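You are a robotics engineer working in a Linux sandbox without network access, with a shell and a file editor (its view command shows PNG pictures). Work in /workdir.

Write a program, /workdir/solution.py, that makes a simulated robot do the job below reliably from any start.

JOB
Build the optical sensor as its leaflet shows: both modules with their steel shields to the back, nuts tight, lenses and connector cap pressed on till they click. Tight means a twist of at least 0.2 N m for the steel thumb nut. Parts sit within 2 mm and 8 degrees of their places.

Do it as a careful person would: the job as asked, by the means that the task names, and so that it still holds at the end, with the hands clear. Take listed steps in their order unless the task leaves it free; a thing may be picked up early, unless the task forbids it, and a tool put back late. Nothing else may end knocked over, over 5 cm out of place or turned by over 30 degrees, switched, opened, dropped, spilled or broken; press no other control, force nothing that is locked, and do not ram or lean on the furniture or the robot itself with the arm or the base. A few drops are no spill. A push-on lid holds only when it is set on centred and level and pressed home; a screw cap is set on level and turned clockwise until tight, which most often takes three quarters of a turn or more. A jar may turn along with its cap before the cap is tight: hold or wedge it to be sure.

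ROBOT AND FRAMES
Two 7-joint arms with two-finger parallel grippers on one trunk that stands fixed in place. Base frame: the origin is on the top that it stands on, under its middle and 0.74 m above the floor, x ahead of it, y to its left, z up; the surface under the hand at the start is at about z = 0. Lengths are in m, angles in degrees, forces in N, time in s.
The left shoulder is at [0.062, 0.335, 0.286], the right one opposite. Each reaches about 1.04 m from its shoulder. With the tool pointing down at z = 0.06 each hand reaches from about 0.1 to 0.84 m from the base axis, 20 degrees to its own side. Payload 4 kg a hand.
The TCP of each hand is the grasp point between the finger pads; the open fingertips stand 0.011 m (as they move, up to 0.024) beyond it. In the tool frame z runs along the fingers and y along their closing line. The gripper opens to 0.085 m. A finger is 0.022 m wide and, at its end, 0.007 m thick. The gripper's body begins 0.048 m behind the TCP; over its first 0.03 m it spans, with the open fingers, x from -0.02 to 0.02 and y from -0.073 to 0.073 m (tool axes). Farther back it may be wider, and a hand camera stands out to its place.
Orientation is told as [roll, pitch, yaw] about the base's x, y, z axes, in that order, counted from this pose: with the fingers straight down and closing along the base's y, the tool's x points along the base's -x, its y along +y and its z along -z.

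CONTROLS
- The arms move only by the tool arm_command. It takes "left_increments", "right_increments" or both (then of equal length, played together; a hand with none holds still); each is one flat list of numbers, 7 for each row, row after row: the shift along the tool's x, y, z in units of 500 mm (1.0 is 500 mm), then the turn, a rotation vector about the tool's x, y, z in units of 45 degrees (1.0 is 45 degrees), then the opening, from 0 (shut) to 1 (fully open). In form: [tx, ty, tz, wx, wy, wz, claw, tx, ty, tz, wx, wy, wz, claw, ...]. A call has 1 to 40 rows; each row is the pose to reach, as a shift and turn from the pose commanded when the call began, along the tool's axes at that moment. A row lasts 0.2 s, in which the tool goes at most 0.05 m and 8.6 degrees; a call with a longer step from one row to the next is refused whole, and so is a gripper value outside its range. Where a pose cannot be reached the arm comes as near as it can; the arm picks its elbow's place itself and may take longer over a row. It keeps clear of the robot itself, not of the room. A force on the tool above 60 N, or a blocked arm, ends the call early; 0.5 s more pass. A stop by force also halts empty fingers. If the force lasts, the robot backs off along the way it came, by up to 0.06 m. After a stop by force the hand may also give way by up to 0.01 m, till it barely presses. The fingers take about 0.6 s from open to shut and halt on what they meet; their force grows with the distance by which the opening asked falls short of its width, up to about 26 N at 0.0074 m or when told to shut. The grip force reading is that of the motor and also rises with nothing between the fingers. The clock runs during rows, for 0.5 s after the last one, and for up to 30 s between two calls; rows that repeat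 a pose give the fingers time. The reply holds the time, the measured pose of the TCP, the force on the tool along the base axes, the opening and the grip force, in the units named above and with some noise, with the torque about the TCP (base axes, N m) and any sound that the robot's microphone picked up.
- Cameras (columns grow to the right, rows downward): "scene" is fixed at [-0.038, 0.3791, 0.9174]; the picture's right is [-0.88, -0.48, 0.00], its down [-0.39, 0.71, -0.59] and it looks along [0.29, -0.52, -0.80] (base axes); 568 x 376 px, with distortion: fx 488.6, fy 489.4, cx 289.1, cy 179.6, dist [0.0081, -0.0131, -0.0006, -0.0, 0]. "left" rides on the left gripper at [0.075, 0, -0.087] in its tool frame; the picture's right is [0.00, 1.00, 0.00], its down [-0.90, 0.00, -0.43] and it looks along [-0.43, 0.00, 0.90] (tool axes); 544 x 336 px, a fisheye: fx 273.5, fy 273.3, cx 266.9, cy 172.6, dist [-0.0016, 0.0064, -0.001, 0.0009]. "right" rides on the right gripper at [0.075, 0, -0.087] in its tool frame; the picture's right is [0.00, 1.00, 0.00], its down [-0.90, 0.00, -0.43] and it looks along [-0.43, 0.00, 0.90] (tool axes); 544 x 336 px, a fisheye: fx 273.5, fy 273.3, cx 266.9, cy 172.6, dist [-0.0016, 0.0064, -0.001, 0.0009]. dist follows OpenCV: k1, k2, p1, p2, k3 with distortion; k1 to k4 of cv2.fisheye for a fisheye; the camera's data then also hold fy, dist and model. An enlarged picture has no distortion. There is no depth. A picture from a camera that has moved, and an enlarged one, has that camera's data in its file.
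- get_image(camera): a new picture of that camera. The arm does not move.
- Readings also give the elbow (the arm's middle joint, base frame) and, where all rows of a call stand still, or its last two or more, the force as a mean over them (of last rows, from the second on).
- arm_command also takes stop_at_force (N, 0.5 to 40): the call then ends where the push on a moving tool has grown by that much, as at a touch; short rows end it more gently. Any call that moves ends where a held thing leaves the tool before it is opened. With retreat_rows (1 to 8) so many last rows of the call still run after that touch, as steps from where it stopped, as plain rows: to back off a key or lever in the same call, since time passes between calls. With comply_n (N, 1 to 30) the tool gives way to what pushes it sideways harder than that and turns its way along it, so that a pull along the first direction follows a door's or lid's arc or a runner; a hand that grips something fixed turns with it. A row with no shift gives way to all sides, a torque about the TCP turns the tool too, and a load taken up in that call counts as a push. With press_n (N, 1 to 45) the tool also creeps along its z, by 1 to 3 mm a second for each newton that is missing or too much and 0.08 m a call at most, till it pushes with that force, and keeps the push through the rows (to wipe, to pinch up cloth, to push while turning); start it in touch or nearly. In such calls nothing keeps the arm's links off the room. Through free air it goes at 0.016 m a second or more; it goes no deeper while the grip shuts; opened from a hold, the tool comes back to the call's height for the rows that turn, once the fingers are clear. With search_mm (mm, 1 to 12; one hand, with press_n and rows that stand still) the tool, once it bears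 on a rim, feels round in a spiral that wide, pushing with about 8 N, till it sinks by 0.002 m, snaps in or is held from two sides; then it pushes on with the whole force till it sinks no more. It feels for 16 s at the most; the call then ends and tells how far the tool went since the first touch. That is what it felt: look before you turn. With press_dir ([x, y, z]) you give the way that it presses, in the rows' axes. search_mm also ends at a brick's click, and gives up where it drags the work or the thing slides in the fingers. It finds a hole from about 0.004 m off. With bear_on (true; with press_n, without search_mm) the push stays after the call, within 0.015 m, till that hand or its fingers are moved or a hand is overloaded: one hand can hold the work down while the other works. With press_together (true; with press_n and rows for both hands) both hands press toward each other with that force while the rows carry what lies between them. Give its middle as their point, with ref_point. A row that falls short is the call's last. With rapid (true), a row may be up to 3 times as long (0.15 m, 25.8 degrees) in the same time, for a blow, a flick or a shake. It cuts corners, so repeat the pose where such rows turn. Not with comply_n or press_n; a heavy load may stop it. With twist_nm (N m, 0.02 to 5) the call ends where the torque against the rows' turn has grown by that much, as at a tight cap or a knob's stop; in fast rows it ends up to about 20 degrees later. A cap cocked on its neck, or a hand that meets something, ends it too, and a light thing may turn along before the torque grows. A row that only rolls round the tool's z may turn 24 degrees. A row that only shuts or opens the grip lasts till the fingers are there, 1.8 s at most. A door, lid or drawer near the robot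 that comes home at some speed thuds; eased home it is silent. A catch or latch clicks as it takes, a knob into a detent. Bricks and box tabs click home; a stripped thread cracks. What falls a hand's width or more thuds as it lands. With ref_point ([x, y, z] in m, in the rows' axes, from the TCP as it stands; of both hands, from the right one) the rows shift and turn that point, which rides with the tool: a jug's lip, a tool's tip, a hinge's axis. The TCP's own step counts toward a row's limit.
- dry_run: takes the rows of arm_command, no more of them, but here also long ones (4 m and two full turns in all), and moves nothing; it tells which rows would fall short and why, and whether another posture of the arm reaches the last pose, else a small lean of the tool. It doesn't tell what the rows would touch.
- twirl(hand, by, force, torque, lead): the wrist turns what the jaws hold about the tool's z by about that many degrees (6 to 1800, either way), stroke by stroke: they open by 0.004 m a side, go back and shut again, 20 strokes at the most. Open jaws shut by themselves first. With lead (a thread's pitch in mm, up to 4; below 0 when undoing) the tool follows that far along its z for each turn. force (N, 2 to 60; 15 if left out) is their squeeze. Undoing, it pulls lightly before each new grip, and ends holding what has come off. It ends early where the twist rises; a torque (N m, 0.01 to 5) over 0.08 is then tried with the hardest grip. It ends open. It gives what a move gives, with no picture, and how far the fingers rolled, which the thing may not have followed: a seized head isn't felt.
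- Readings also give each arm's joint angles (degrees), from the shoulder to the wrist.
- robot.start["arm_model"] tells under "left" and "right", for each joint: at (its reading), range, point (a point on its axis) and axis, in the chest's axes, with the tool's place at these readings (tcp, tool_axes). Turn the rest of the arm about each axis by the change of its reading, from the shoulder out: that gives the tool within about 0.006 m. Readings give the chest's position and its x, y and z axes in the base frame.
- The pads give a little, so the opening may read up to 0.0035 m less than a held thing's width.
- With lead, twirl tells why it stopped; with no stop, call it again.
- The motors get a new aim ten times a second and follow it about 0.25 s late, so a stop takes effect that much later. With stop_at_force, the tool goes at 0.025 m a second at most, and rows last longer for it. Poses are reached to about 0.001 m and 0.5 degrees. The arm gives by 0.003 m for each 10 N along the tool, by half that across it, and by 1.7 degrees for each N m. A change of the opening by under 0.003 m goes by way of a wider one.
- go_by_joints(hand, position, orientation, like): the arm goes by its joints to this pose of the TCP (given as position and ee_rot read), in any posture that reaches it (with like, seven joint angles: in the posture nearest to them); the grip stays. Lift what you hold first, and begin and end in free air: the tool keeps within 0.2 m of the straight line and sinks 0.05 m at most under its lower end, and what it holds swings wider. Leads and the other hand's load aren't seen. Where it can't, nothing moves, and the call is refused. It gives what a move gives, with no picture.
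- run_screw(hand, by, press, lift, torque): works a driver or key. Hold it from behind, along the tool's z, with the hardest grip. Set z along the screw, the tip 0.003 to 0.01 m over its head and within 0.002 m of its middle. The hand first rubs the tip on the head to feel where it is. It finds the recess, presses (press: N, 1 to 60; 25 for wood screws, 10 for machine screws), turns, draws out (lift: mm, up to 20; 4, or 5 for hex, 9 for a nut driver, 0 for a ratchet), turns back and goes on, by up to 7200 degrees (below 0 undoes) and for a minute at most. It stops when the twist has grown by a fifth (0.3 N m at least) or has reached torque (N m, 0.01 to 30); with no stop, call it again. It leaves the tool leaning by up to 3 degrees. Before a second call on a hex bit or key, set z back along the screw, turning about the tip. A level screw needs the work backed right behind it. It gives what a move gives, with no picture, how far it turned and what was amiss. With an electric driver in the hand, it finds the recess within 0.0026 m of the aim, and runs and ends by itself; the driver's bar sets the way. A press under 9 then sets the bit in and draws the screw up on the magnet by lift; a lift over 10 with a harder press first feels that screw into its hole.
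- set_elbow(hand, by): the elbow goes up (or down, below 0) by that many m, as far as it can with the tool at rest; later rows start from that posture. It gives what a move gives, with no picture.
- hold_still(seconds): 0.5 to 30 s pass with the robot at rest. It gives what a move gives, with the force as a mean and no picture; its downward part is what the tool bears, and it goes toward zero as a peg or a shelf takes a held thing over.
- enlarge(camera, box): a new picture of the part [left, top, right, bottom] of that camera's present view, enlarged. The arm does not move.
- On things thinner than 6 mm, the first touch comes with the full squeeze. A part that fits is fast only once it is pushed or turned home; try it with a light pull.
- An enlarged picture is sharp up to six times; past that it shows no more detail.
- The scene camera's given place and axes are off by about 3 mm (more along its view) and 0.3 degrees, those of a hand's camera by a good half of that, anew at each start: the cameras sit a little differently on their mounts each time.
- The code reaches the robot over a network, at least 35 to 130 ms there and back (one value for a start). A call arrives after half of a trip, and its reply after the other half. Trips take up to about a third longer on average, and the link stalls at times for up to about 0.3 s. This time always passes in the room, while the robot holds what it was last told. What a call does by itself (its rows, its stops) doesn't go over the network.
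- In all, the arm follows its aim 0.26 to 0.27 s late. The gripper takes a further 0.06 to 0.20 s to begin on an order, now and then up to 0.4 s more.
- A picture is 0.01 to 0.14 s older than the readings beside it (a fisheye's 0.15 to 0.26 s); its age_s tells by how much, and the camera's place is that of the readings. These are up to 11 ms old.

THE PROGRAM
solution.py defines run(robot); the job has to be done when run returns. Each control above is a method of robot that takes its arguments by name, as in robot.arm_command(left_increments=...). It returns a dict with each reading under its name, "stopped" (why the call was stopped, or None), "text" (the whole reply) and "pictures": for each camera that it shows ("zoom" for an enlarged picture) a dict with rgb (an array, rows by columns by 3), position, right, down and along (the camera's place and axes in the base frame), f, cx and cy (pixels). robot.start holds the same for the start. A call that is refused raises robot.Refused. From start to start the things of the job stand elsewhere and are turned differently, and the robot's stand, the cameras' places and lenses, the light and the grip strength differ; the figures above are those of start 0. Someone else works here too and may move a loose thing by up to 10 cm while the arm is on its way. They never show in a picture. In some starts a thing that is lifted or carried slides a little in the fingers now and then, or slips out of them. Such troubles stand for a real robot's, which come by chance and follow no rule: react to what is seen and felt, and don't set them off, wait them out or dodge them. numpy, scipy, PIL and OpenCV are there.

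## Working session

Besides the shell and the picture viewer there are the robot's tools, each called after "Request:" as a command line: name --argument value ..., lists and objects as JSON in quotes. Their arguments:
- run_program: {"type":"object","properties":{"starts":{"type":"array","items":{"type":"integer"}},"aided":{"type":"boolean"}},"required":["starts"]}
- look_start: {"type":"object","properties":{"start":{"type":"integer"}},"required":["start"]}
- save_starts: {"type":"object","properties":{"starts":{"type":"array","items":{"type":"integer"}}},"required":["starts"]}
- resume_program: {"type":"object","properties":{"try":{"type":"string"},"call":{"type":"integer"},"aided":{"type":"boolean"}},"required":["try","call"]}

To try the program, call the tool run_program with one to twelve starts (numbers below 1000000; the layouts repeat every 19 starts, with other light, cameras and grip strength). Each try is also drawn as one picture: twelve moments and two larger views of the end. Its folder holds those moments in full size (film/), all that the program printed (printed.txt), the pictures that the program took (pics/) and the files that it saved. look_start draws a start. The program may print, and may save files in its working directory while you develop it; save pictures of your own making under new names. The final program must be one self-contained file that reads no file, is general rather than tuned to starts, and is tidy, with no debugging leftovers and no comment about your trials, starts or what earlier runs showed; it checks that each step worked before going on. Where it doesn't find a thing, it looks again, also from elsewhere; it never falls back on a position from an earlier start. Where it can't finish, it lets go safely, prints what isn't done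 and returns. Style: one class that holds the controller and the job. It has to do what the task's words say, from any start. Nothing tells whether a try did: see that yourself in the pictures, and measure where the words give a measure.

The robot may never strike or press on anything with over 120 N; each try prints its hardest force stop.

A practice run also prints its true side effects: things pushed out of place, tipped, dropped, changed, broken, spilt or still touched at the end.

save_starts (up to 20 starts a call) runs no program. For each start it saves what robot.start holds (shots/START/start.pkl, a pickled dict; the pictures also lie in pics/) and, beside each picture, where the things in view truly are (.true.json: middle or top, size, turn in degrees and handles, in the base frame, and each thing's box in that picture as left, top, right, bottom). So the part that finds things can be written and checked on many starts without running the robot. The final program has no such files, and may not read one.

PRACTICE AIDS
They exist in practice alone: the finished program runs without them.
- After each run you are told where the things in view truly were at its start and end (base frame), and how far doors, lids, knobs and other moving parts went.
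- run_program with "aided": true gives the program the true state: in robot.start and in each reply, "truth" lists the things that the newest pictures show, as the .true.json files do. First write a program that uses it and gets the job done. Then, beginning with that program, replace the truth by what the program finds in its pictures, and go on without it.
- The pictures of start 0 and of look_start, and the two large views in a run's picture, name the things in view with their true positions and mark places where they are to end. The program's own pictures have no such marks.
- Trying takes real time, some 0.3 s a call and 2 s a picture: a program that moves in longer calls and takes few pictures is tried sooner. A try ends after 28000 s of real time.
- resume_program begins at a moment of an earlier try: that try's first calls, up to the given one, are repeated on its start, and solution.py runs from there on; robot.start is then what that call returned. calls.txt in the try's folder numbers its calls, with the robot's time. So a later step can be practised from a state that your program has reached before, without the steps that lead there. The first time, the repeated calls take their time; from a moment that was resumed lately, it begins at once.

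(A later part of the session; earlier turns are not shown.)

Request:
run_program --starts '[82,83,84,85,86,89,90,91,92,94,95,112]'

```text
start 82: the program ran to its end; ended at 1175 s after 413 calls; force stops 0; side effects: none; picture: runs/033_start82/film.png
truly, at the start (base frame, m): sensor base middle [0.311, 0.166, 0.028], turned -77.0 degrees; orange gasket middle [0.465, 0.37, 0.013], turned -80.0 degrees; circuit board middle [0.367, 0.421, 0.006], turned 108.0 degrees; light baffle middle [0.121, 0.243, 0.009], turned 178.0 degrees; sensor hood middle [0.442, 0.024, 0.015], turned 121.0 degrees; red emitter module middle [0.334, 0.289, 0.005], turned 70.0 degrees; yellow receiver module middle [0.397, 0.121, 0.005], turned 115.0 degrees; red lens barrel middle [0.135, -0.115, 0.009], turned 128.0 degrees; steel thumb nut middle [0.299, -0.141, 0.008], turned -133.0 degrees; yellow lens barrel middle [0.227, -0.068, 0.009], turned 139.0 degrees; steel thumb nut middle [0.191, 0.223, 0.008], turned -59.0 degrees; connector cap middle [0.391, 0.223, 0.009], turned 83.0 degrees; gasket rest middle [0.465, 0.37, 0.005], turned -80.0 degrees; sensor leaflet middle [0.632, 0.151, 0.133], turned -90.0 degrees
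truly, at the end (base frame, m): sensor base middle [0.31, 0.168, 0.028], turned -77.0 degrees; orange gasket middle [0.306, 0.187, 0.01], turned -77.0 degrees; circuit board middle [0.306, 0.187, 0.018], turned -77.0 degrees; light baffle middle [0.306, 0.188, 0.029], turned 103.0 degrees; sensor hood middle [0.306, 0.188, 0.028], turned -77.0 degrees; red emitter module middle [0.302, 0.205, 0.025], turned -77.0 degrees; yellow receiver module middle [0.311, 0.169, 0.025], turned -77.0 degrees; red lens barrel middle [0.302, 0.206, 0.048], turned -140.0 degrees; steel thumb nut middle [0.317, 0.136, 0.05], turned -156.0 degrees; yellow lens barrel middle [0.31, 0.169, 0.048], turned 155.0 degrees; steel thumb nut middle [0.295, 0.238, 0.05], turned -125.0 degrees; connector cap middle [0.325, 0.101, 0.021], turned 57.0 degrees
Setback: the first nut isn't where it was
The sensor is built.

start 83: the program ran to its end; ended at 2122 s after 836 calls; force stops 0; side effects: none; picture: runs/033_start83/film.png
truly, at the start (base frame, m): sensor base middle [0.234, 0.059, 0.028], turned -32.0 degrees; orange gasket middle [0.319, 0.214, 0.013], turned -88.0 degrees; circuit board middle [0.164, 0.309, 0.006], turned -154.0 degrees; light baffle middle [0.277, 0.345, 0.009], turned 112.0 degrees; sensor hood middle [0.295, -0.366, 0.015], turned 28.0 degrees; red emitter module middle [0.19, 0.183, 0.005], turned -168.0 degrees; yellow receiver module middle [0.427, 0.25, 0.005], turned 170.0 degrees; red lens barrel middle [0.278, -0.213, 0.009], turned 15.0 degrees; steel thumb nut middle [0.181, -0.323, 0.008], turned -173.0 degrees; yellow lens barrel middle [0.249, -0.105, 0.009], turned -9.0 degrees; steel thumb nut middle [0.205, -0.454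, 0.008], turned 121.0 degrees; connector cap middle [0.386, -0.276, 0.009], turned 164.0 degrees; sensor leaflet middle [0.524, -0.002, 0.133], turned -91.0 degrees; gasket rest middle [0.319, 0.214, 0.005], turned -88.0 degrees
truly, at the end (base frame, m): sensor base middle [0.235, 0.061, 0.028], turned -35.0 degrees; orange gasket middle [0.219, 0.073, 0.01], turned -35.0 degrees; circuit board middle [0.219, 0.072, 0.018], turned -35.0 degrees; light baffle middle [0.219, 0.072, 0.029], turned 144.0 degrees; sensor hood middle [0.219, 0.073, 0.028], turned -35.0 degrees; red emitter module middle [0.204, 0.084, 0.025], turned -35.0 degrees; yellow receiver module middle [0.235, 0.062, 0.025], turned -35.0 degrees; red lens barrel middle [0.203, 0.084, 0.048], turned 62.0 degrees; steel thumb nut middle [0.262, 0.042, 0.05], turned -115.0 degrees; yellow lens barrel middle [0.234, 0.062, 0.048], turned -25.0 degrees; steel thumb nut middle [0.176, 0.102, 0.05], turned 20.0 degrees; connector cap middle [0.291, 0.021, 0.021], turned 112.0 degrees
Setback: the board has left the fingers
Setback: the board has left the fingers
Setback: the hood has left the fingers
Setback: the second nut isn't where it was
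Setback: no hand can get at the second nut
Setback: no hand can get at the second nut
Setback: no hand can get at the second nut
Setback: no hand can get at the second nut
Setback: no hand can get at the second nut
The sensor is built.

start 84: the program ran to its end; ended at 976 s after 396 calls; force stops 0; side effects: none; picture: runs/033_start84/film.png
truly, at the start (base frame, m): sensor base middle [0.415, -0.208, 0.028], turned -23.0 degrees; orange gasket middle [0.401, 0.016, 0.013], turned -73.0 degrees; circuit board middle [0.304, -0.076, 0.006], turned 73.0 degrees; light baffle middle [0.203, -0.091, 0.009], turned -66.0 degrees; sensor hood middle [0.236, -0.307, 0.015], turned 26.0 degrees; red emitter module middle [0.436, -0.096, 0.005], turned -54.0 degrees; yellow receiver module middle [0.149, 0.093, 0.005], turned -28.0 degrees; red lens barrel middle [0.443, -0.522, 0.009], turned -126.0 degrees; steel thumb nut middle [0.247, -0.159, 0.008], turned -102.0 degrees; yellow lens barrel middle [0.216, -0.428, 0.009], turned 30.0 degrees; steel thumb nut middle [0.318, -0.494, 0.008], turned -142.0 degrees; connector cap middle [0.121, -0.103, 0.009], turned 161.0 degrees; sensor leaflet middle [0.626, -0.171, 0.133], turned -91.0 degrees; gasket rest middle [0.401, 0.016, 0.005], turned -73.0 degrees
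truly, at the end (base frame, m): sensor base middle [0.416, -0.206, 0.028], turned -23.0 degrees; orange gasket middle [0.398, -0.198, 0.01], turned -23.0 degrees; circuit board middle [0.399, -0.198, 0.018], turned -23.0 degrees; light baffle middle [0.398, -0.198, 0.029], turned -24.0 degrees; sensor hood middle [0.398, -0.198, 0.028], turned -24.0 degrees; red emitter module middle [0.381, -0.19, 0.025], turned -23.0 degrees; yellow receiver module middle [0.416, -0.205, 0.025], turned -23.0 degrees; red lens barrel middle [0.381, -0.19, 0.048], turned -113.0 degrees; steel thumb nut middle [0.351, -0.177, 0.05], turned -101.0 degrees; yellow lens barrel middle [0.416, -0.205, 0.048], turned 101.0 degrees; steel thumb nut middle [0.446, -0.219, 0.05], turned -148.0 degrees; connector cap middle [0.479, -0.233, 0.021], turned -138.0 degrees
The sensor is built.

start 85: the program ran to its end; ended at 1101 s after 473 calls; force stops 0; side effects: none; picture: runs/033_start85/film.png
truly, at the start (base frame, m): sensor base middle [0.251, -0.194, 0.028], turned -94.0 degrees; orange gasket middle [0.299, 0.202, 0.013], turned -82.0 degrees; circuit board middle [0.413, 0.175, 0.006], turned 70.0 degrees; light baffle middle [0.324, -0.155, 0.009], turned 133.0 degrees; sensor hood middle [0.468, -0.035, 0.015], turned -95.0 degrees; red emitter module middle [0.227, -0.043, 0.005], turned 120.0 degrees; yellow receiver module middle [0.193, 0.309, 0.005], turned 108.0 degrees; red lens barrel middle [0.354, -0.099, 0.009], turned 148.0 degrees; steel thumb nut middle [0.471, 0.077, 0.008], turned -160.0 degrees; yellow lens barrel middle [0.427, -0.272, 0.009], turned -149.0 degrees; steel thumb nut middle [0.358, 0.026, 0.008], turned 136.0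 degrees; connector cap middle [0.391, -0.145, 0.009], turned -175.0 degrees; sensor leaflet middle [0.632, 0.051, 0.133], turned -90.0 degrees; gasket rest middle [0.299, 0.202, 0.005], turned -82.0 degrees
truly, at the end (base frame, m): sensor base middle [0.251, -0.194, 0.028], turned -96.0 degrees; orange gasket middle [0.253, -0.175, 0.01], turned -96.0 degrees; circuit board middle [0.253, -0.175, 0.018], turned -96.0 degrees; light baffle middle [0.253, -0.175, 0.029], turned 85.0 degrees; sensor hood middle [0.253, -0.175, 0.028], turned -96.0 degrees; red emitter module middle [0.255, -0.156, 0.025], turned -96.0 degrees; yellow receiver module middle [0.251, -0.194, 0.025], turned -96.0 degrees; red lens barrel middle [0.255, -0.156, 0.048], turned 143.0 degrees; steel thumb nut middle [0.247, -0.227, 0.05], turned 118.0 degrees; yellow lens barrel middle [0.251, -0.194, 0.048], turned -160.0 degrees; steel thumb nut middle [0.258, -0.123, 0.05], turned 85.0 degrees; connector cap middle [0.244, -0.262, 0.021], turned 155.0 degrees
Setback: not found: board
The sensor is built.

start 86: the program ran to its end; ended at 996 s after 414 calls; force stops 0; side effects: none; picture: runs/033_start86/film.png
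truly, at the start (base frame, m): sensor base middle [0.351, 0.061, 0.028], turned -146.0 degrees; orange gasket middle [0.404, 0.218, 0.013], turned -100.0 degrees; circuit board middle [0.26, 0.472, 0.006], turned 136.0 degrees; light baffle middle [0.097, 0.024, 0.009], turned -175.0 degrees; sensor hood middle [0.39, -0.233, 0.015], turned -93.0 degrees; red emitter module middle [0.19, 0.139, 0.005], turned 126.0 degrees; yellow receiver module middle [0.216, 0.396, 0.005], turned -41.0 degrees; red lens barrel middle [0.207, 0.033, 0.009], turned -171.0 degrees; steel thumb nut middle [0.376, -0.113, 0.008], turned -90.0 degrees; yellow lens barrel middle [0.402, -0.342, 0.009], turned -65.0 degrees; steel thumb nut middle [0.112, -0.063, 0.008], turned -140.0 degrees; connector cap middle [0.286, -0.076, 0.009], turned 140.0 degrees; sensor leaflet middle [0.567, 0.059, 0.133], turned -93.0 degrees; gasket rest middle [0.404, 0.218, 0.005], turned -100.0 degrees
truly, at the end (base frame, m): sensor base middle [0.349, 0.064, 0.028], turned -147.0 degrees; orange gasket middle [0.364, 0.075, 0.01], turned -147.0 degrees; circuit board middle [0.365, 0.075, 0.018], turned -147.0 degrees; light baffle middle [0.365, 0.074, 0.029], turned -147.0 degrees; sensor hood middle [0.365, 0.075, 0.028], turned -147.0 degrees; red emitter module middle [0.381, 0.085, 0.025], turned -147.0 degrees; yellow receiver module middle [0.349, 0.065, 0.025], turned -147.0 degrees; red lens barrel middle [0.381, 0.085, 0.048], turned -177.0 degrees; steel thumb nut middle [0.322, 0.046, 0.05], turned -90.0 degrees; yellow lens barrel middle [0.349, 0.065, 0.048], turned 41.0 degrees; steel thumb nut middle [0.409, 0.103, 0.05], turned -138.0 degrees; connector cap middle [0.292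, 0.026, 0.021], turned 163.0 degrees
The sensor is built.

start 89: the program ran to its end; ended at 1070 s after 403 calls; force stops 0; side effects: none; picture: runs/033_start89/film.png
truly, at the start (base frame, m): sensor base middle [0.315, -0.167, 0.028], turned -172.0 degrees; orange gasket middle [0.316, 0.022, 0.013], turned -101.0 degrees; circuit board middle [0.156, 0.064, 0.006], turned -166.0 degrees; light baffle middle [0.333, -0.373, 0.009], turned 70.0 degrees; sensor hood middle [0.198, -0.404, 0.015], turned 39.0 degrees; red emitter module middle [0.164, -0.208, 0.005], turned -115.0 degrees; yellow receiver module middle [0.315, 0.261, 0.005], turned -34.0 degrees; red lens barrel middle [0.448, -0.196, 0.009], turned 28.0 degrees; steel thumb nut middle [0.229, -0.075, 0.008], turned -73.0 degrees; yellow lens barrel middle [0.449, -0.434, 0.009], turned 172.0 degrees; steel thumb nut middle [0.206, -0.289, 0.008], turned 119.0 degrees; connector cap middle [0.398, -0.262, 0.009], turned 36.0 degrees; sensor leaflet middle [0.604, -0.086, 0.133], turned -89.0 degrees; gasket rest middle [0.316, 0.022, 0.005], turned -101.0 degrees
truly, at the end (base frame, m): sensor base middle [0.315, -0.168, 0.028], turned -172.0 degrees; orange gasket middle [0.334, -0.165, 0.01], turned -173.0 degrees; circuit board middle [0.334, -0.165, 0.018], turned -173.0 degrees; light baffle middle [0.334, -0.165, 0.029], turned -172.0 degrees; sensor hood middle [0.334, -0.166, 0.028], turned -172.0 degrees; red emitter module middle [0.353, -0.162, 0.025], turned -172.0 degrees; yellow receiver module middle [0.315, -0.168, 0.025], turned -172.0 degrees; red lens barrel middle [0.353, -0.163, 0.048], turned -6.0 degrees; steel thumb nut middle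 [0.283, -0.172, 0.05], turned -94.0 degrees; yellow lens barrel middle [0.315, -0.168, 0.048], turned -171.0 degrees; steel thumb nut middle [0.386, -0.159, 0.05], turned 161.0 degrees; connector cap middle [0.247, -0.177, 0.021], turned 57.0 degrees
The sensor is built.

start 90: the program ran to its end; ended at 1214 s after 543 calls; force stops 0; side effects: none; picture: runs/033_start90/film.png
truly, at the start (base frame, m): sensor base middle [0.24, 0.003, 0.028], turned -112.0 degrees; orange gasket middle [0.324, 0.217, 0.013], turned -89.0 degrees; circuit board middle [0.16, -0.147, 0.006], turned -90.0 degrees; light baffle middle [0.124, 0.089, 0.009], turned 27.0 degrees; sensor hood middle [0.283, -0.391, 0.015], turned 40.0 degrees; red emitter module middle [0.267, 0.32, 0.005], turned 62.0 degrees; yellow receiver module middle [0.155, 0.378, 0.005], turned -145.0 degrees; red lens barrel middle [0.307, -0.129, 0.009], turned 104.0 degrees; steel thumb nut middle [0.075, -0.202, 0.008], turned -41.0 degrees; yellow lens barrel middle [0.285, -0.192, 0.009], turned 0.0 degrees; steel thumb nut middle [0.137, 0.144, 0.008], turned 64.0 degrees; connector cap middle [0.199, 0.163, 0.009], turned -85.0 degrees; sensor leaflet middle [0.508, 0.001, 0.133], turned -83.0 degrees; gasket rest middle [0.324, 0.217, 0.005], turned -89.0 degrees
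truly, at the end (base frame, m): sensor base middle [0.242, 0.003, 0.028], turned -112.0 degrees; orange gasket middle [0.249, 0.021, 0.01], turned -112.0 degrees; circuit board middle [0.249, 0.021, 0.018], turned -112.0 degrees; light baffle middle [0.249, 0.021, 0.029], turned 68.0 degrees; sensor hood middle [0.25, 0.021, 0.028], turned -112.0 degrees; red emitter module middle [0.256, 0.038, 0.025], turned -112.0 degrees; yellow receiver module middle [0.242, 0.004, 0.025], turned -112.0 degrees; red lens barrel middle [0.257, 0.039, 0.048], turned 91.0 degrees; steel thumb nut middle [0.23, -0.027, 0.05], turned -86.0 degrees; yellow lens barrel middle [0.243, 0.003, 0.048], turned -16.0 degrees; steel thumb nut middle [0.269, 0.07, 0.05], turned 14.0 degrees; connector cap middle [0.216, -0.06, 0.021], turned -90.0 degrees
Setback: the gasket has slid too far in the fingers
Setback: the gasket has left the fingers
The sensor is built.

start 91: the program ran to its end; ended at 1634 s after 665 calls; force stops 1, the hardest at 60 N; side effects: none; picture: runs/033_start91/film.png
truly, at the start (base frame, m): sensor base middle [0.44, 0.08, 0.028], turned 70.0 degrees; orange gasket middle [0.449, 0.398, 0.013], turned -72.0 degrees; circuit board middle [0.24, 0.501, 0.006], turned -128.0 degrees; light baffle middle [0.317, -0.098, 0.009], turned 44.0 degrees; sensor hood middle [0.118, 0.005, 0.015], turned -123.0 degrees; red emitter module middle [0.455, 0.297, 0.005], turned 5.0 degrees; yellow receiver module middle [0.197, 0.286, 0.005], turned 48.0 degrees; red lens barrel middle [0.393, -0.153, 0.009], turned -46.0 degrees; steel thumb nut middle [0.473, -0.094, 0.008], turned 47.0 degrees; yellow lens barrel middle [0.453, -0.202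, 0.009], turned 3.0 degrees; steel thumb nut middle [0.197, 0.108, 0.008], turned 0.0 degrees; connector cap middle [0.292, -0.052, 0.009], turned -99.0 degrees; sensor leaflet middle [0.63, 0.156, 0.133], turned -91.0 degrees; gasket rest middle [0.449, 0.398, 0.005], turned -72.0 degrees
truly, at the end (base frame, m): sensor base middle [0.438, 0.08, 0.028], turned 69.0 degrees; orange gasket middle [0.431, 0.061, 0.01], turned -110.0 degrees; circuit board middle [0.432, 0.062, 0.018], turned 69.0 degrees; light baffle middle [0.432, 0.062, 0.029], turned 69.0 degrees; sensor hood middle [0.431, 0.061, 0.028], turned 69.0 degrees; red emitter module middle [0.425, 0.044, 0.025], turned 69.0 degrees; yellow receiver module middle [0.438, 0.079, 0.025], turned 69.0 degrees; red lens barrel middle [0.424, 0.043, 0.048], turned -28.0 degrees; steel thumb nut middle [0.45, 0.11, 0.05], turned 20.0 degrees; yellow lens barrel middle [0.437, 0.079, 0.048], turned -15.0 degrees; steel thumb nut middle [0.413, 0.013, 0.05], turned 27.0 degrees; connector cap middle [0.462, 0.144, 0.021], turned -72.0 degrees
Setback: the fingers didn't close on the board as they should
Setback: the board has left the fingers
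Setback: the yellow module has left the fingers
Setback: the hood has left the fingers
The sensor is built.

start 92: the program ran to its end; ended at 919 s after 371 calls; force stops 0; side effects: none; picture: runs/033_start92/film.png
truly, at the start (base frame, m): sensor base middle [0.366, 0.025, 0.028], turned 19.0 degrees; orange gasket middle [0.419, 0.345, 0.013], turned -86.0 degrees; circuit board middle [0.452, 0.513, 0.006], turned -139.0 degrees; light baffle middle [0.339, 0.356, 0.009], turned 146.0 degrees; sensor hood middle [0.149, -0.149, 0.015], turned -146.0 degrees; red emitter module middle [0.307, 0.144, 0.005], turned -4.0 degrees; yellow receiver module middle [0.295, 0.218, 0.005], turned 8.0 degrees; red lens barrel middle [0.12, 0.026, 0.009], turned -109.0 degrees; steel thumb nut middle [0.443, 0.131, 0.008], turned -70.0 degrees; yellow lens barrel middle [0.4, -0.086, 0.009], turned -173.0 degrees; steel thumb nut middle [0.24, -0.02, 0.008], turned 79.0 degrees; connector cap middle [0.285, -0.088, 0.009], turned 105.0 degrees; gasket rest middle [0.419, 0.345, 0.005], turned -86.0 degrees; sensor leaflet middle [0.594, 0.201, 0.133], turned -96.0 degrees
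truly, at the end (base frame, m): sensor base middle [0.364, 0.024, 0.028], turned 18.0 degrees; orange gasket middle [0.345, 0.018, 0.01], turned -162.0 degrees; circuit board middle [0.345, 0.018, 0.018], turned 18.0 degrees; light baffle middle [0.345, 0.017, 0.029], turned -162.0 degrees; sensor hood middle [0.344, 0.017, 0.028], turned 18.0 degrees; red emitter module middle [0.327, 0.011, 0.025], turned 18.0 degrees; yellow receiver module middle [0.363, 0.023, 0.025], turned 18.0 degrees; red lens barrel middle [0.326, 0.011, 0.048], turned -60.0 degrees; steel thumb nut middle [0.296, 0.002, 0.05], turned -127.0 degrees; yellow lens barrel middle [0.362, 0.023, 0.048], turned 180.0 degrees; steel thumb nut middle [0.394, 0.034, 0.05], turned 69.0 degrees; connector cap middle [0.429, 0.045, 0.021], turned 111.0 degrees
The sensor is built.

start 94: the program ran to its end; ended at 1345 s after 518 calls; force stops 0; side effects: none; picture: runs/033_start94/film.png
truly, at the start (base frame, m): sensor base middle [0.259, -0.023, 0.028], turned 69.0 degrees; orange gasket middle [0.329, 0.155, 0.013], turned -109.0 degrees; circuit board middle [0.158, 0.252, 0.006], turned -86.0 degrees; light baffle middle [0.2, -0.245, 0.009], turned -104.0 degrees; sensor hood middle [0.396, -0.194, 0.015], turned 85.0 degrees; red emitter module middle [0.089, 0.182, 0.005], turned -45.0 degrees; yellow receiver module middle [0.113, 0.073, 0.005], turned 150.0 degrees; red lens barrel middle [0.242, -0.308, 0.009], turned -29.0 degrees; steel thumb nut middle [0.298, -0.413, 0.008], turned -174.0 degrees; yellow lens barrel middle [0.278, -0.472, 0.009], turned -128.0 degrees; steel thumb nut middle [0.312, -0.203, 0.008], turned -14.0 degrees; connector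 cap middle [0.232, -0.369, 0.009], turned -36.0 degrees; sensor leaflet middle [0.574, 0.068, 0.133], turned -91.0 degrees; gasket rest middle [0.329, 0.155, 0.005], turned -109.0 degrees
truly, at the end (base frame, m): sensor base middle [0.26, -0.022, 0.028], turned 69.0 degrees; orange gasket middle [0.252, -0.041, 0.01], turned -111.0 degrees; circuit board middle [0.253, -0.041, 0.018], turned 68.0 degrees; light baffle middle [0.253, -0.04, 0.029], turned -112.0 degrees; sensor hood middle [0.253, -0.041, 0.028], turned 68.0 degrees; red lens barrel middle [0.245, -0.059, 0.048], turned -19.0 degrees; steel thumb nut middle [0.272, 0.008, 0.05], turned -115.0 degrees; yellow lens barrel middle [0.26, -0.023, 0.048], turned -48.0 degrees; steel thumb nut middle [0.234, -0.089, 0.05], turned -69.0 degrees; connector cap middle [0.285, 0.041, 0.021], turned 102.0 degrees
Setback: the cap isn't where it was
The sensor is built.

start 95: the program ran to its end; ended at 1075 s after 431 calls; force stops 0; side effects: none; picture: runs/033_start95/film.png
truly, at the start (base frame, m): sensor base middle [0.372, -0.174, 0.028], turned -137.0 degrees; orange gasket middle [0.307, 0.025, 0.013], turned -100.0 degrees; circuit board middle [0.334, 0.237, 0.006], turned -51.0 degrees; light baffle middle [0.377, 0.128, 0.009], turned 164.0 degrees; sensor hood middle [0.459, -0.464, 0.015], turned -134.0 degrees; red emitter module middle [0.216, -0.102, 0.005], turned 159.0 degrees; yellow receiver module middle [0.103, 0.059, 0.005], turned 103.0 degrees; red lens barrel middle [0.232, -0.299, 0.009], turned -30.0 degrees; steel thumb nut middle [0.299, -0.425, 0.008], turned 6.0 degrees; yellow lens barrel middle [0.446, -0.294, 0.009], turned 39.0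 degrees; steel thumb nut middle [0.153, -0.138, 0.008], turned 122.0 degrees; connector cap middle [0.18, -0.255, 0.009], turned 157.0 degrees; gasket rest middle [0.307, 0.025, 0.005], turned -100.0 degrees; sensor leaflet middle [0.633, -0.108, 0.133], turned -90.0 degrees
truly, at the end (base frame, m): sensor base middle [0.372, -0.174, 0.028], turned -137.0 degrees; orange gasket middle [0.385, -0.16, 0.01], turned -138.0 degrees; circuit board middle [0.386, -0.16, 0.018], turned -137.0 degrees; light baffle middle [0.387, -0.16, 0.029], turned -137.0 degrees; sensor hood middle [0.386, -0.16, 0.028], turned -138.0 degrees; red emitter module middle [0.4, -0.148, 0.025], turned -137.0 degrees; yellow receiver module middle [0.372, -0.174, 0.025], turned -137.0 degrees; red lens barrel middle [0.4, -0.147, 0.048], turned -42.0 degrees; steel thumb nut middle [0.348, -0.196, 0.05], turned -20.0 degrees; yellow lens barrel middle [0.372, -0.173, 0.048], turned 43.0 degrees; steel thumb nut middle [0.424, -0.125, 0.05], turned 123.0 degrees; connector cap middle [0.321, -0.22, 0.021], turned 175.0 degrees
Setback: the fingers didn't close on the yellow module as they should
The sensor is built.

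start 112: the program ran to its end; ended at 1110 s after 444 calls; force stops 0; side effects: none; picture: runs/033_start112/film.png
truly, at the start (base frame, m): sensor base middle [0.183, 0.019, 0.028], turned 24.0 degrees; orange gasket middle [0.34, 0.056, 0.013], turned -67.0 degrees; circuit board middle [-0.005, 0.147, 0.006], turned 29.0 degrees; light baffle middle [0.125, 0.183, 0.009], turned 113.0 degrees; sensor hood middle [0.305, -0.216, 0.015], turned -74.0 degrees; red emitter module middle [0.124, 0.109, 0.005], turned 88.0 degrees; yellow receiver module middle [0.259, 0.185, 0.005], turned -154.0 degrees; red lens barrel middle [0.237, -0.085, 0.009], turned 154.0 degrees; steel thumb nut middle [0.307, -0.107, 0.008], turned 63.0 degrees; yellow lens barrel middle [-0.007, -0.27, 0.009], turned -13.0 degrees; steel thumb nut middle [0.353, -0.117, 0.008], turned -170.0 degrees; connector cap middle [0.218, -0.335, 0.009], turned -60.0 degrees; sensor leaflet middle [0.532, -0.049, 0.133], turned -90.0 degrees; gasket rest middle [0.34, 0.056, 0.005], turned -67.0 degrees
truly, at the end (base frame, m): sensor base middle [0.189, 0.022, 0.028], turned -120.0 degrees; orange gasket middle [0.199, 0.039, 0.01], turned -120.0 degrees; sensor hood middle [0.199, 0.039, 0.028], turned -120.0 degrees; yellow receiver module middle [0.191, 0.022, 0.025], turned -120.0 degrees; red lens barrel middle [0.209, 0.056, 0.048], turned 148.0 degrees; steel thumb nut middle [0.225, 0.084, 0.05], turned 58.0 degrees; yellow lens barrel middle [0.19, 0.023, 0.048], turned 59.0 degrees; steel thumb nut middle [0.173, -0.006, 0.05], turned 158.0 degrees; connector cap middle [0.155, -0.037, 0.021], turned -26.0 degrees
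The sensor is built.
```

View /workdir/runs/033_start91/film.png

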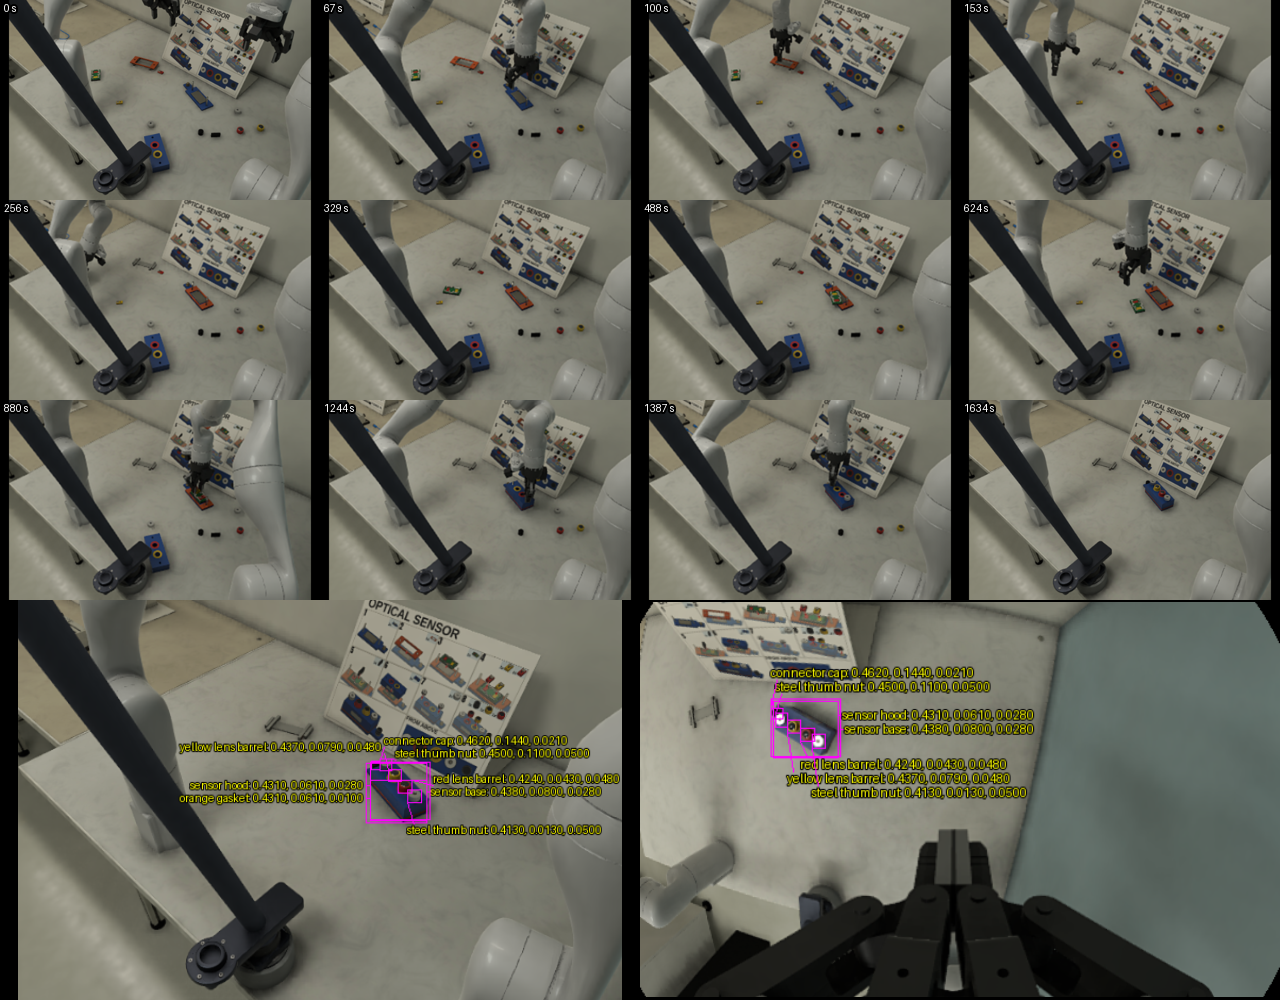

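View /workdir/runs/033_start83/film.png

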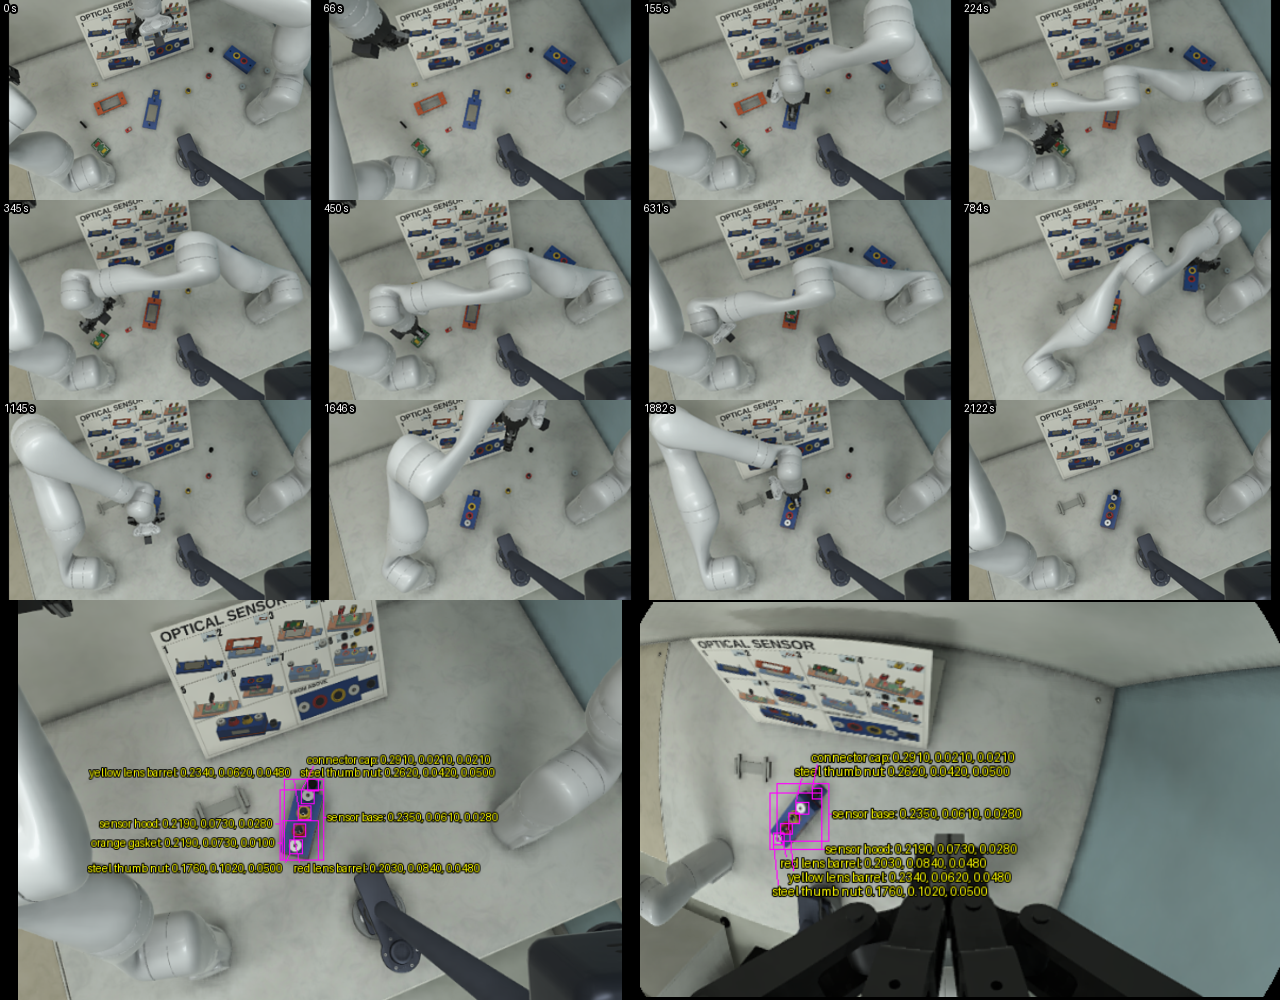

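```bash
cd /workdir/runs; ls 033_start91; head -c 1500 033_start91/calls.txt; echo; grep -n -i "stop\|force" 033_start91/calls.txt | head -20; cat 033_start91/printed.txt
```

```text
calls.txt
film
film.png
pics
printed.txt
solution.py
1 8.0 s go_by_joints
2 9.4 s arm_command
3 17.1 s go_by_joints
4 18.6 s arm_command
5 19.4 s go_by_joints
6 20.2 s arm_command
7 21.3 s hold_still
8 21.4 s enlarge
9 21.6 s enlarge
10 22.0 s enlarge
11 22.2 s enlarge
12 22.4 s enlarge
13 22.6 s enlarge
14 22.8 s enlarge
15 23.0 s enlarge
16 23.2 s enlarge
17 23.5 s enlarge
18 23.7 s enlarge
19 23.8 s enlarge
20 24.1 s enlarge
21 24.2 s enlarge
22 24.4 s enlarge
23 24.6 s enlarge
24 24.8 s enlarge
25 25.1 s enlarge
26 27.4 s enlarge
27 58.2 s go_by_joints
28 59.1 s arm_command
29 60.5 s arm_command
30 66.9 s go_by_joints
31 68.0 s hold_still
32 68.1 s enlarge
33 69.4 s hold_still
34 69.5 s enlarge
35 70.8 s arm_command
36 71.9 s hold_still
37 72.0 s enlarge
38 78.2 s go_by_joints
39 79.2 s hold_still
40 79.3 s enlarge
41 80.6 s arm_command
42 81.7 s hold_still
43 81.8 s enlarge
44 88.0 s go_by_joints
45 89.1 s hold_still
46 89.2 s enlarge
47 90.6 s arm_command
48 91.7 s hold_still
49 91.8 s enlarge
50 93.3 s arm_command
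51 96.0 s go_by_joints
52 97.0 s hold_still
53 97.2 s enlarge
54 98.1 s arm_command
55 100.1 s arm_command
56 103.3 s arm_command
57 104.4 s hold_still
58 104.5 s enlarge
59 106.5 s arm_command
60 107.8 s arm_command
61 109.0 s arm_command
62 112.0 s go_by_joints
63 113.1 s hold_still
64 113.2 s enlarge
65 114.4 s hold_still
66 114.5 s enlarge
67 116.2 s arm_command
68 117.3 s hold_still
69 117.4 s enlarge
70 118.7 s arm_command
71 126.8 s arm_command
72 128.0 s arm_command
73 129.6 s arm_command
74 130.8 s arm
Setback: the fingers didn't close on the board as they should
Setback: the board has left the fingers
Setback: the yellow module has left the fingers
Setback: the hood has left the fingers
The sensor is built.
```

```bash
cd /workdir/runs/033_start91; sed -n 75,200p calls.txt | awk '{printf "%s:%s:%s  ", $1,$2,$4} END {print ""}'; ls pics | head -80 | tr '\n' ' '; ls film
```

```text
75:131.9:hold_still  76:132.0:enlarge  77:136.8:arm_command  78:140.3:go_by_joints  79:141.4:hold_still  80:141.4:enlarge  81:142.4:arm_command  82:144.8:arm_command  83:148.0:arm_command  84:149.8:arm_command  85:151.2:arm_command  86:152.8:arm_command  87:154.0:arm_command  88:155.6:arm_command  89:156.6:arm_command  90:157.8:arm_command  91:162.7:go_by_joints  92:163.8:hold_still  93:163.9:enlarge  94:169.2:go_by_joints  95:170.3:hold_still  96:170.4:enlarge  97:175.6:go_by_joints  98:176.7:hold_still  99:176.8:enlarge  100:182.2:go_by_joints  101:183.3:hold_still  102:183.4:enlarge  103:199.4:arm_command  104:201.0:go_by_joints  105:202.1:hold_still  106:202.2:enlarge  107:207.6:go_by_joints  108:208.6:hold_still  109:208.8:enlarge  110:213.9:go_by_joints  111:215.0:hold_still  112:215.1:enlarge  113:220.5:go_by_joints  114:221.6:hold_still  115:221.6:enlarge  116:241.7:arm_command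  117:248.2:go_by_joints  118:249.0:arm_command  119:251.2:arm_command  120:254.2:arm_command  121:255.8:arm_command  122:259.4:arm_command  123:260.9:go_by_joints  124:264.2:go_by_joints  125:266.6:arm_command  126:270.8:arm_command  127:271.9:arm_command  128:272.9:arm_command  129:274.6:arm_command  130:275.8:arm_command  131:277.4:arm_command  132:278.5:arm_command  133:280.1:arm_command  134:287.2:go_by_joints  135:288.3:hold_still  136:288.4:enlarge  137:293.9:go_by_joints  138:295.0:hold_still  139:295.1:enlarge  140:300.9:go_by_joints  141:302.0:hold_still  142:302.1:enlarge  143:307.5:go_by_joints  144:308.6:hold_still  145:308.7:enlarge  146:329.3:go_by_joints  147:330.7:arm_command  148:332.1:arm_command  149:338.2:go_by_joints  150:339.3:hold_still  151:339.4:enlarge  152:340.6:hold_still  153:340.6:enlarge  154:341.9:arm_command  155:343.0:hold_still  156:343.1:enlarge  157:349.3:go_by_joints  158:350.5:hold_still  159:350.6:enlarge  160:351.8:arm_command  161:352.9:hold_still  162:353.0:enlarge  163:359.2:go_by_joints  164:360.3:hold_still  165:360.4:enlarge  166:361.7:arm_command  167:362.8:hold_still  168:362.9:enlarge  169:364.3:arm_command  170:366.4:go_by_joints  171:367.2:arm_command  172:369.6:arm_command  173:372.7:arm_command  174:374.4:arm_command  175:377.8:arm_command  176:384.8:go_by_joints  177:386.4:arm_command  178:390.2:go_by_joints  179:391.1:arm_command  180:392.1:hold_still  181:392.2:enlarge  182:392.4:enlarge  183:392.5:enlarge  184:392.6:enlarge  185:392.8:enlarge  186:392.9:enlarge  187:393.1:enlarge  188:393.2:enlarge  189:393.3:enlarge  190:393.4:enlarge  191:393.6:enlarge  192:393.8:enlarge  193:393.9:enlarge  194:394.0:enlarge  195:394.2:enlarge  196:394.3:enlarge  197:394.5:enlarge  198:394.7:enlarge  199:409.7:go_by_joints  200:410.5:arm_command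  
000_left.json 000_left.png 000_right.json 000_right.png 000_scene.json 000_scene.png 010_zoom.json 010_zoom.png 011_zoom.json 011_zoom.png 012_zoom.json 012_zoom.png 013_zoom.json 013_zoom.png 014_zoom.json 014_zoom.png 016_zoom.json 016_zoom.png 017_zoom.json 017_zoom.png 018_zoom.json 018_zoom.png 019_zoom.json 019_zoom.png 020_zoom.json 020_zoom.png 021_zoom.json 021_zoom.png 022_zoom.json 022_zoom.png 023_zoom.json 023_zoom.png 024_zoom.json 024_zoom.png 025_zoom.json 025_zoom.png 026_zoom.json 026_zoom.png 027_zoom.json 027_zoom.png 028_zoom.json 028_zoom.png 029_zoom.json 029_zoom.png 038_zoom.json 038_zoom.png 040_zoom.json 040_zoom.png 043_zoom.json 043_zoom.png 047_zoom.json 047_zoom.png 050_zoom.json 050_zoom.png 054_zoom.json 054_zoom.png 057_zoom.json 057_zoom.png 062_zoom.json 062_zoom.png 068_zoom.json 068_zoom.png 076_zoom.json 076_zoom.png 078_zoom.json 078_zoom.png 081_zoom.json 081_zoom.png 089_zoom.json 089_zoom.png 094_zoom.json 094_zoom.png 110_zoom.json 110_zoom.png 113_zoom.json 113_zoom.png 117_zoom.json 117_zoom.png 120_zoom.json 120_zoom.png 00_0s.png
01_67s.png
02_100s.png
03_153s.png
04_256s.png
05_329s.png
06_488s.png
07_624s.png
08_880s.png
09_1244s.png
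10_1387s.png
11_1634s.png
```

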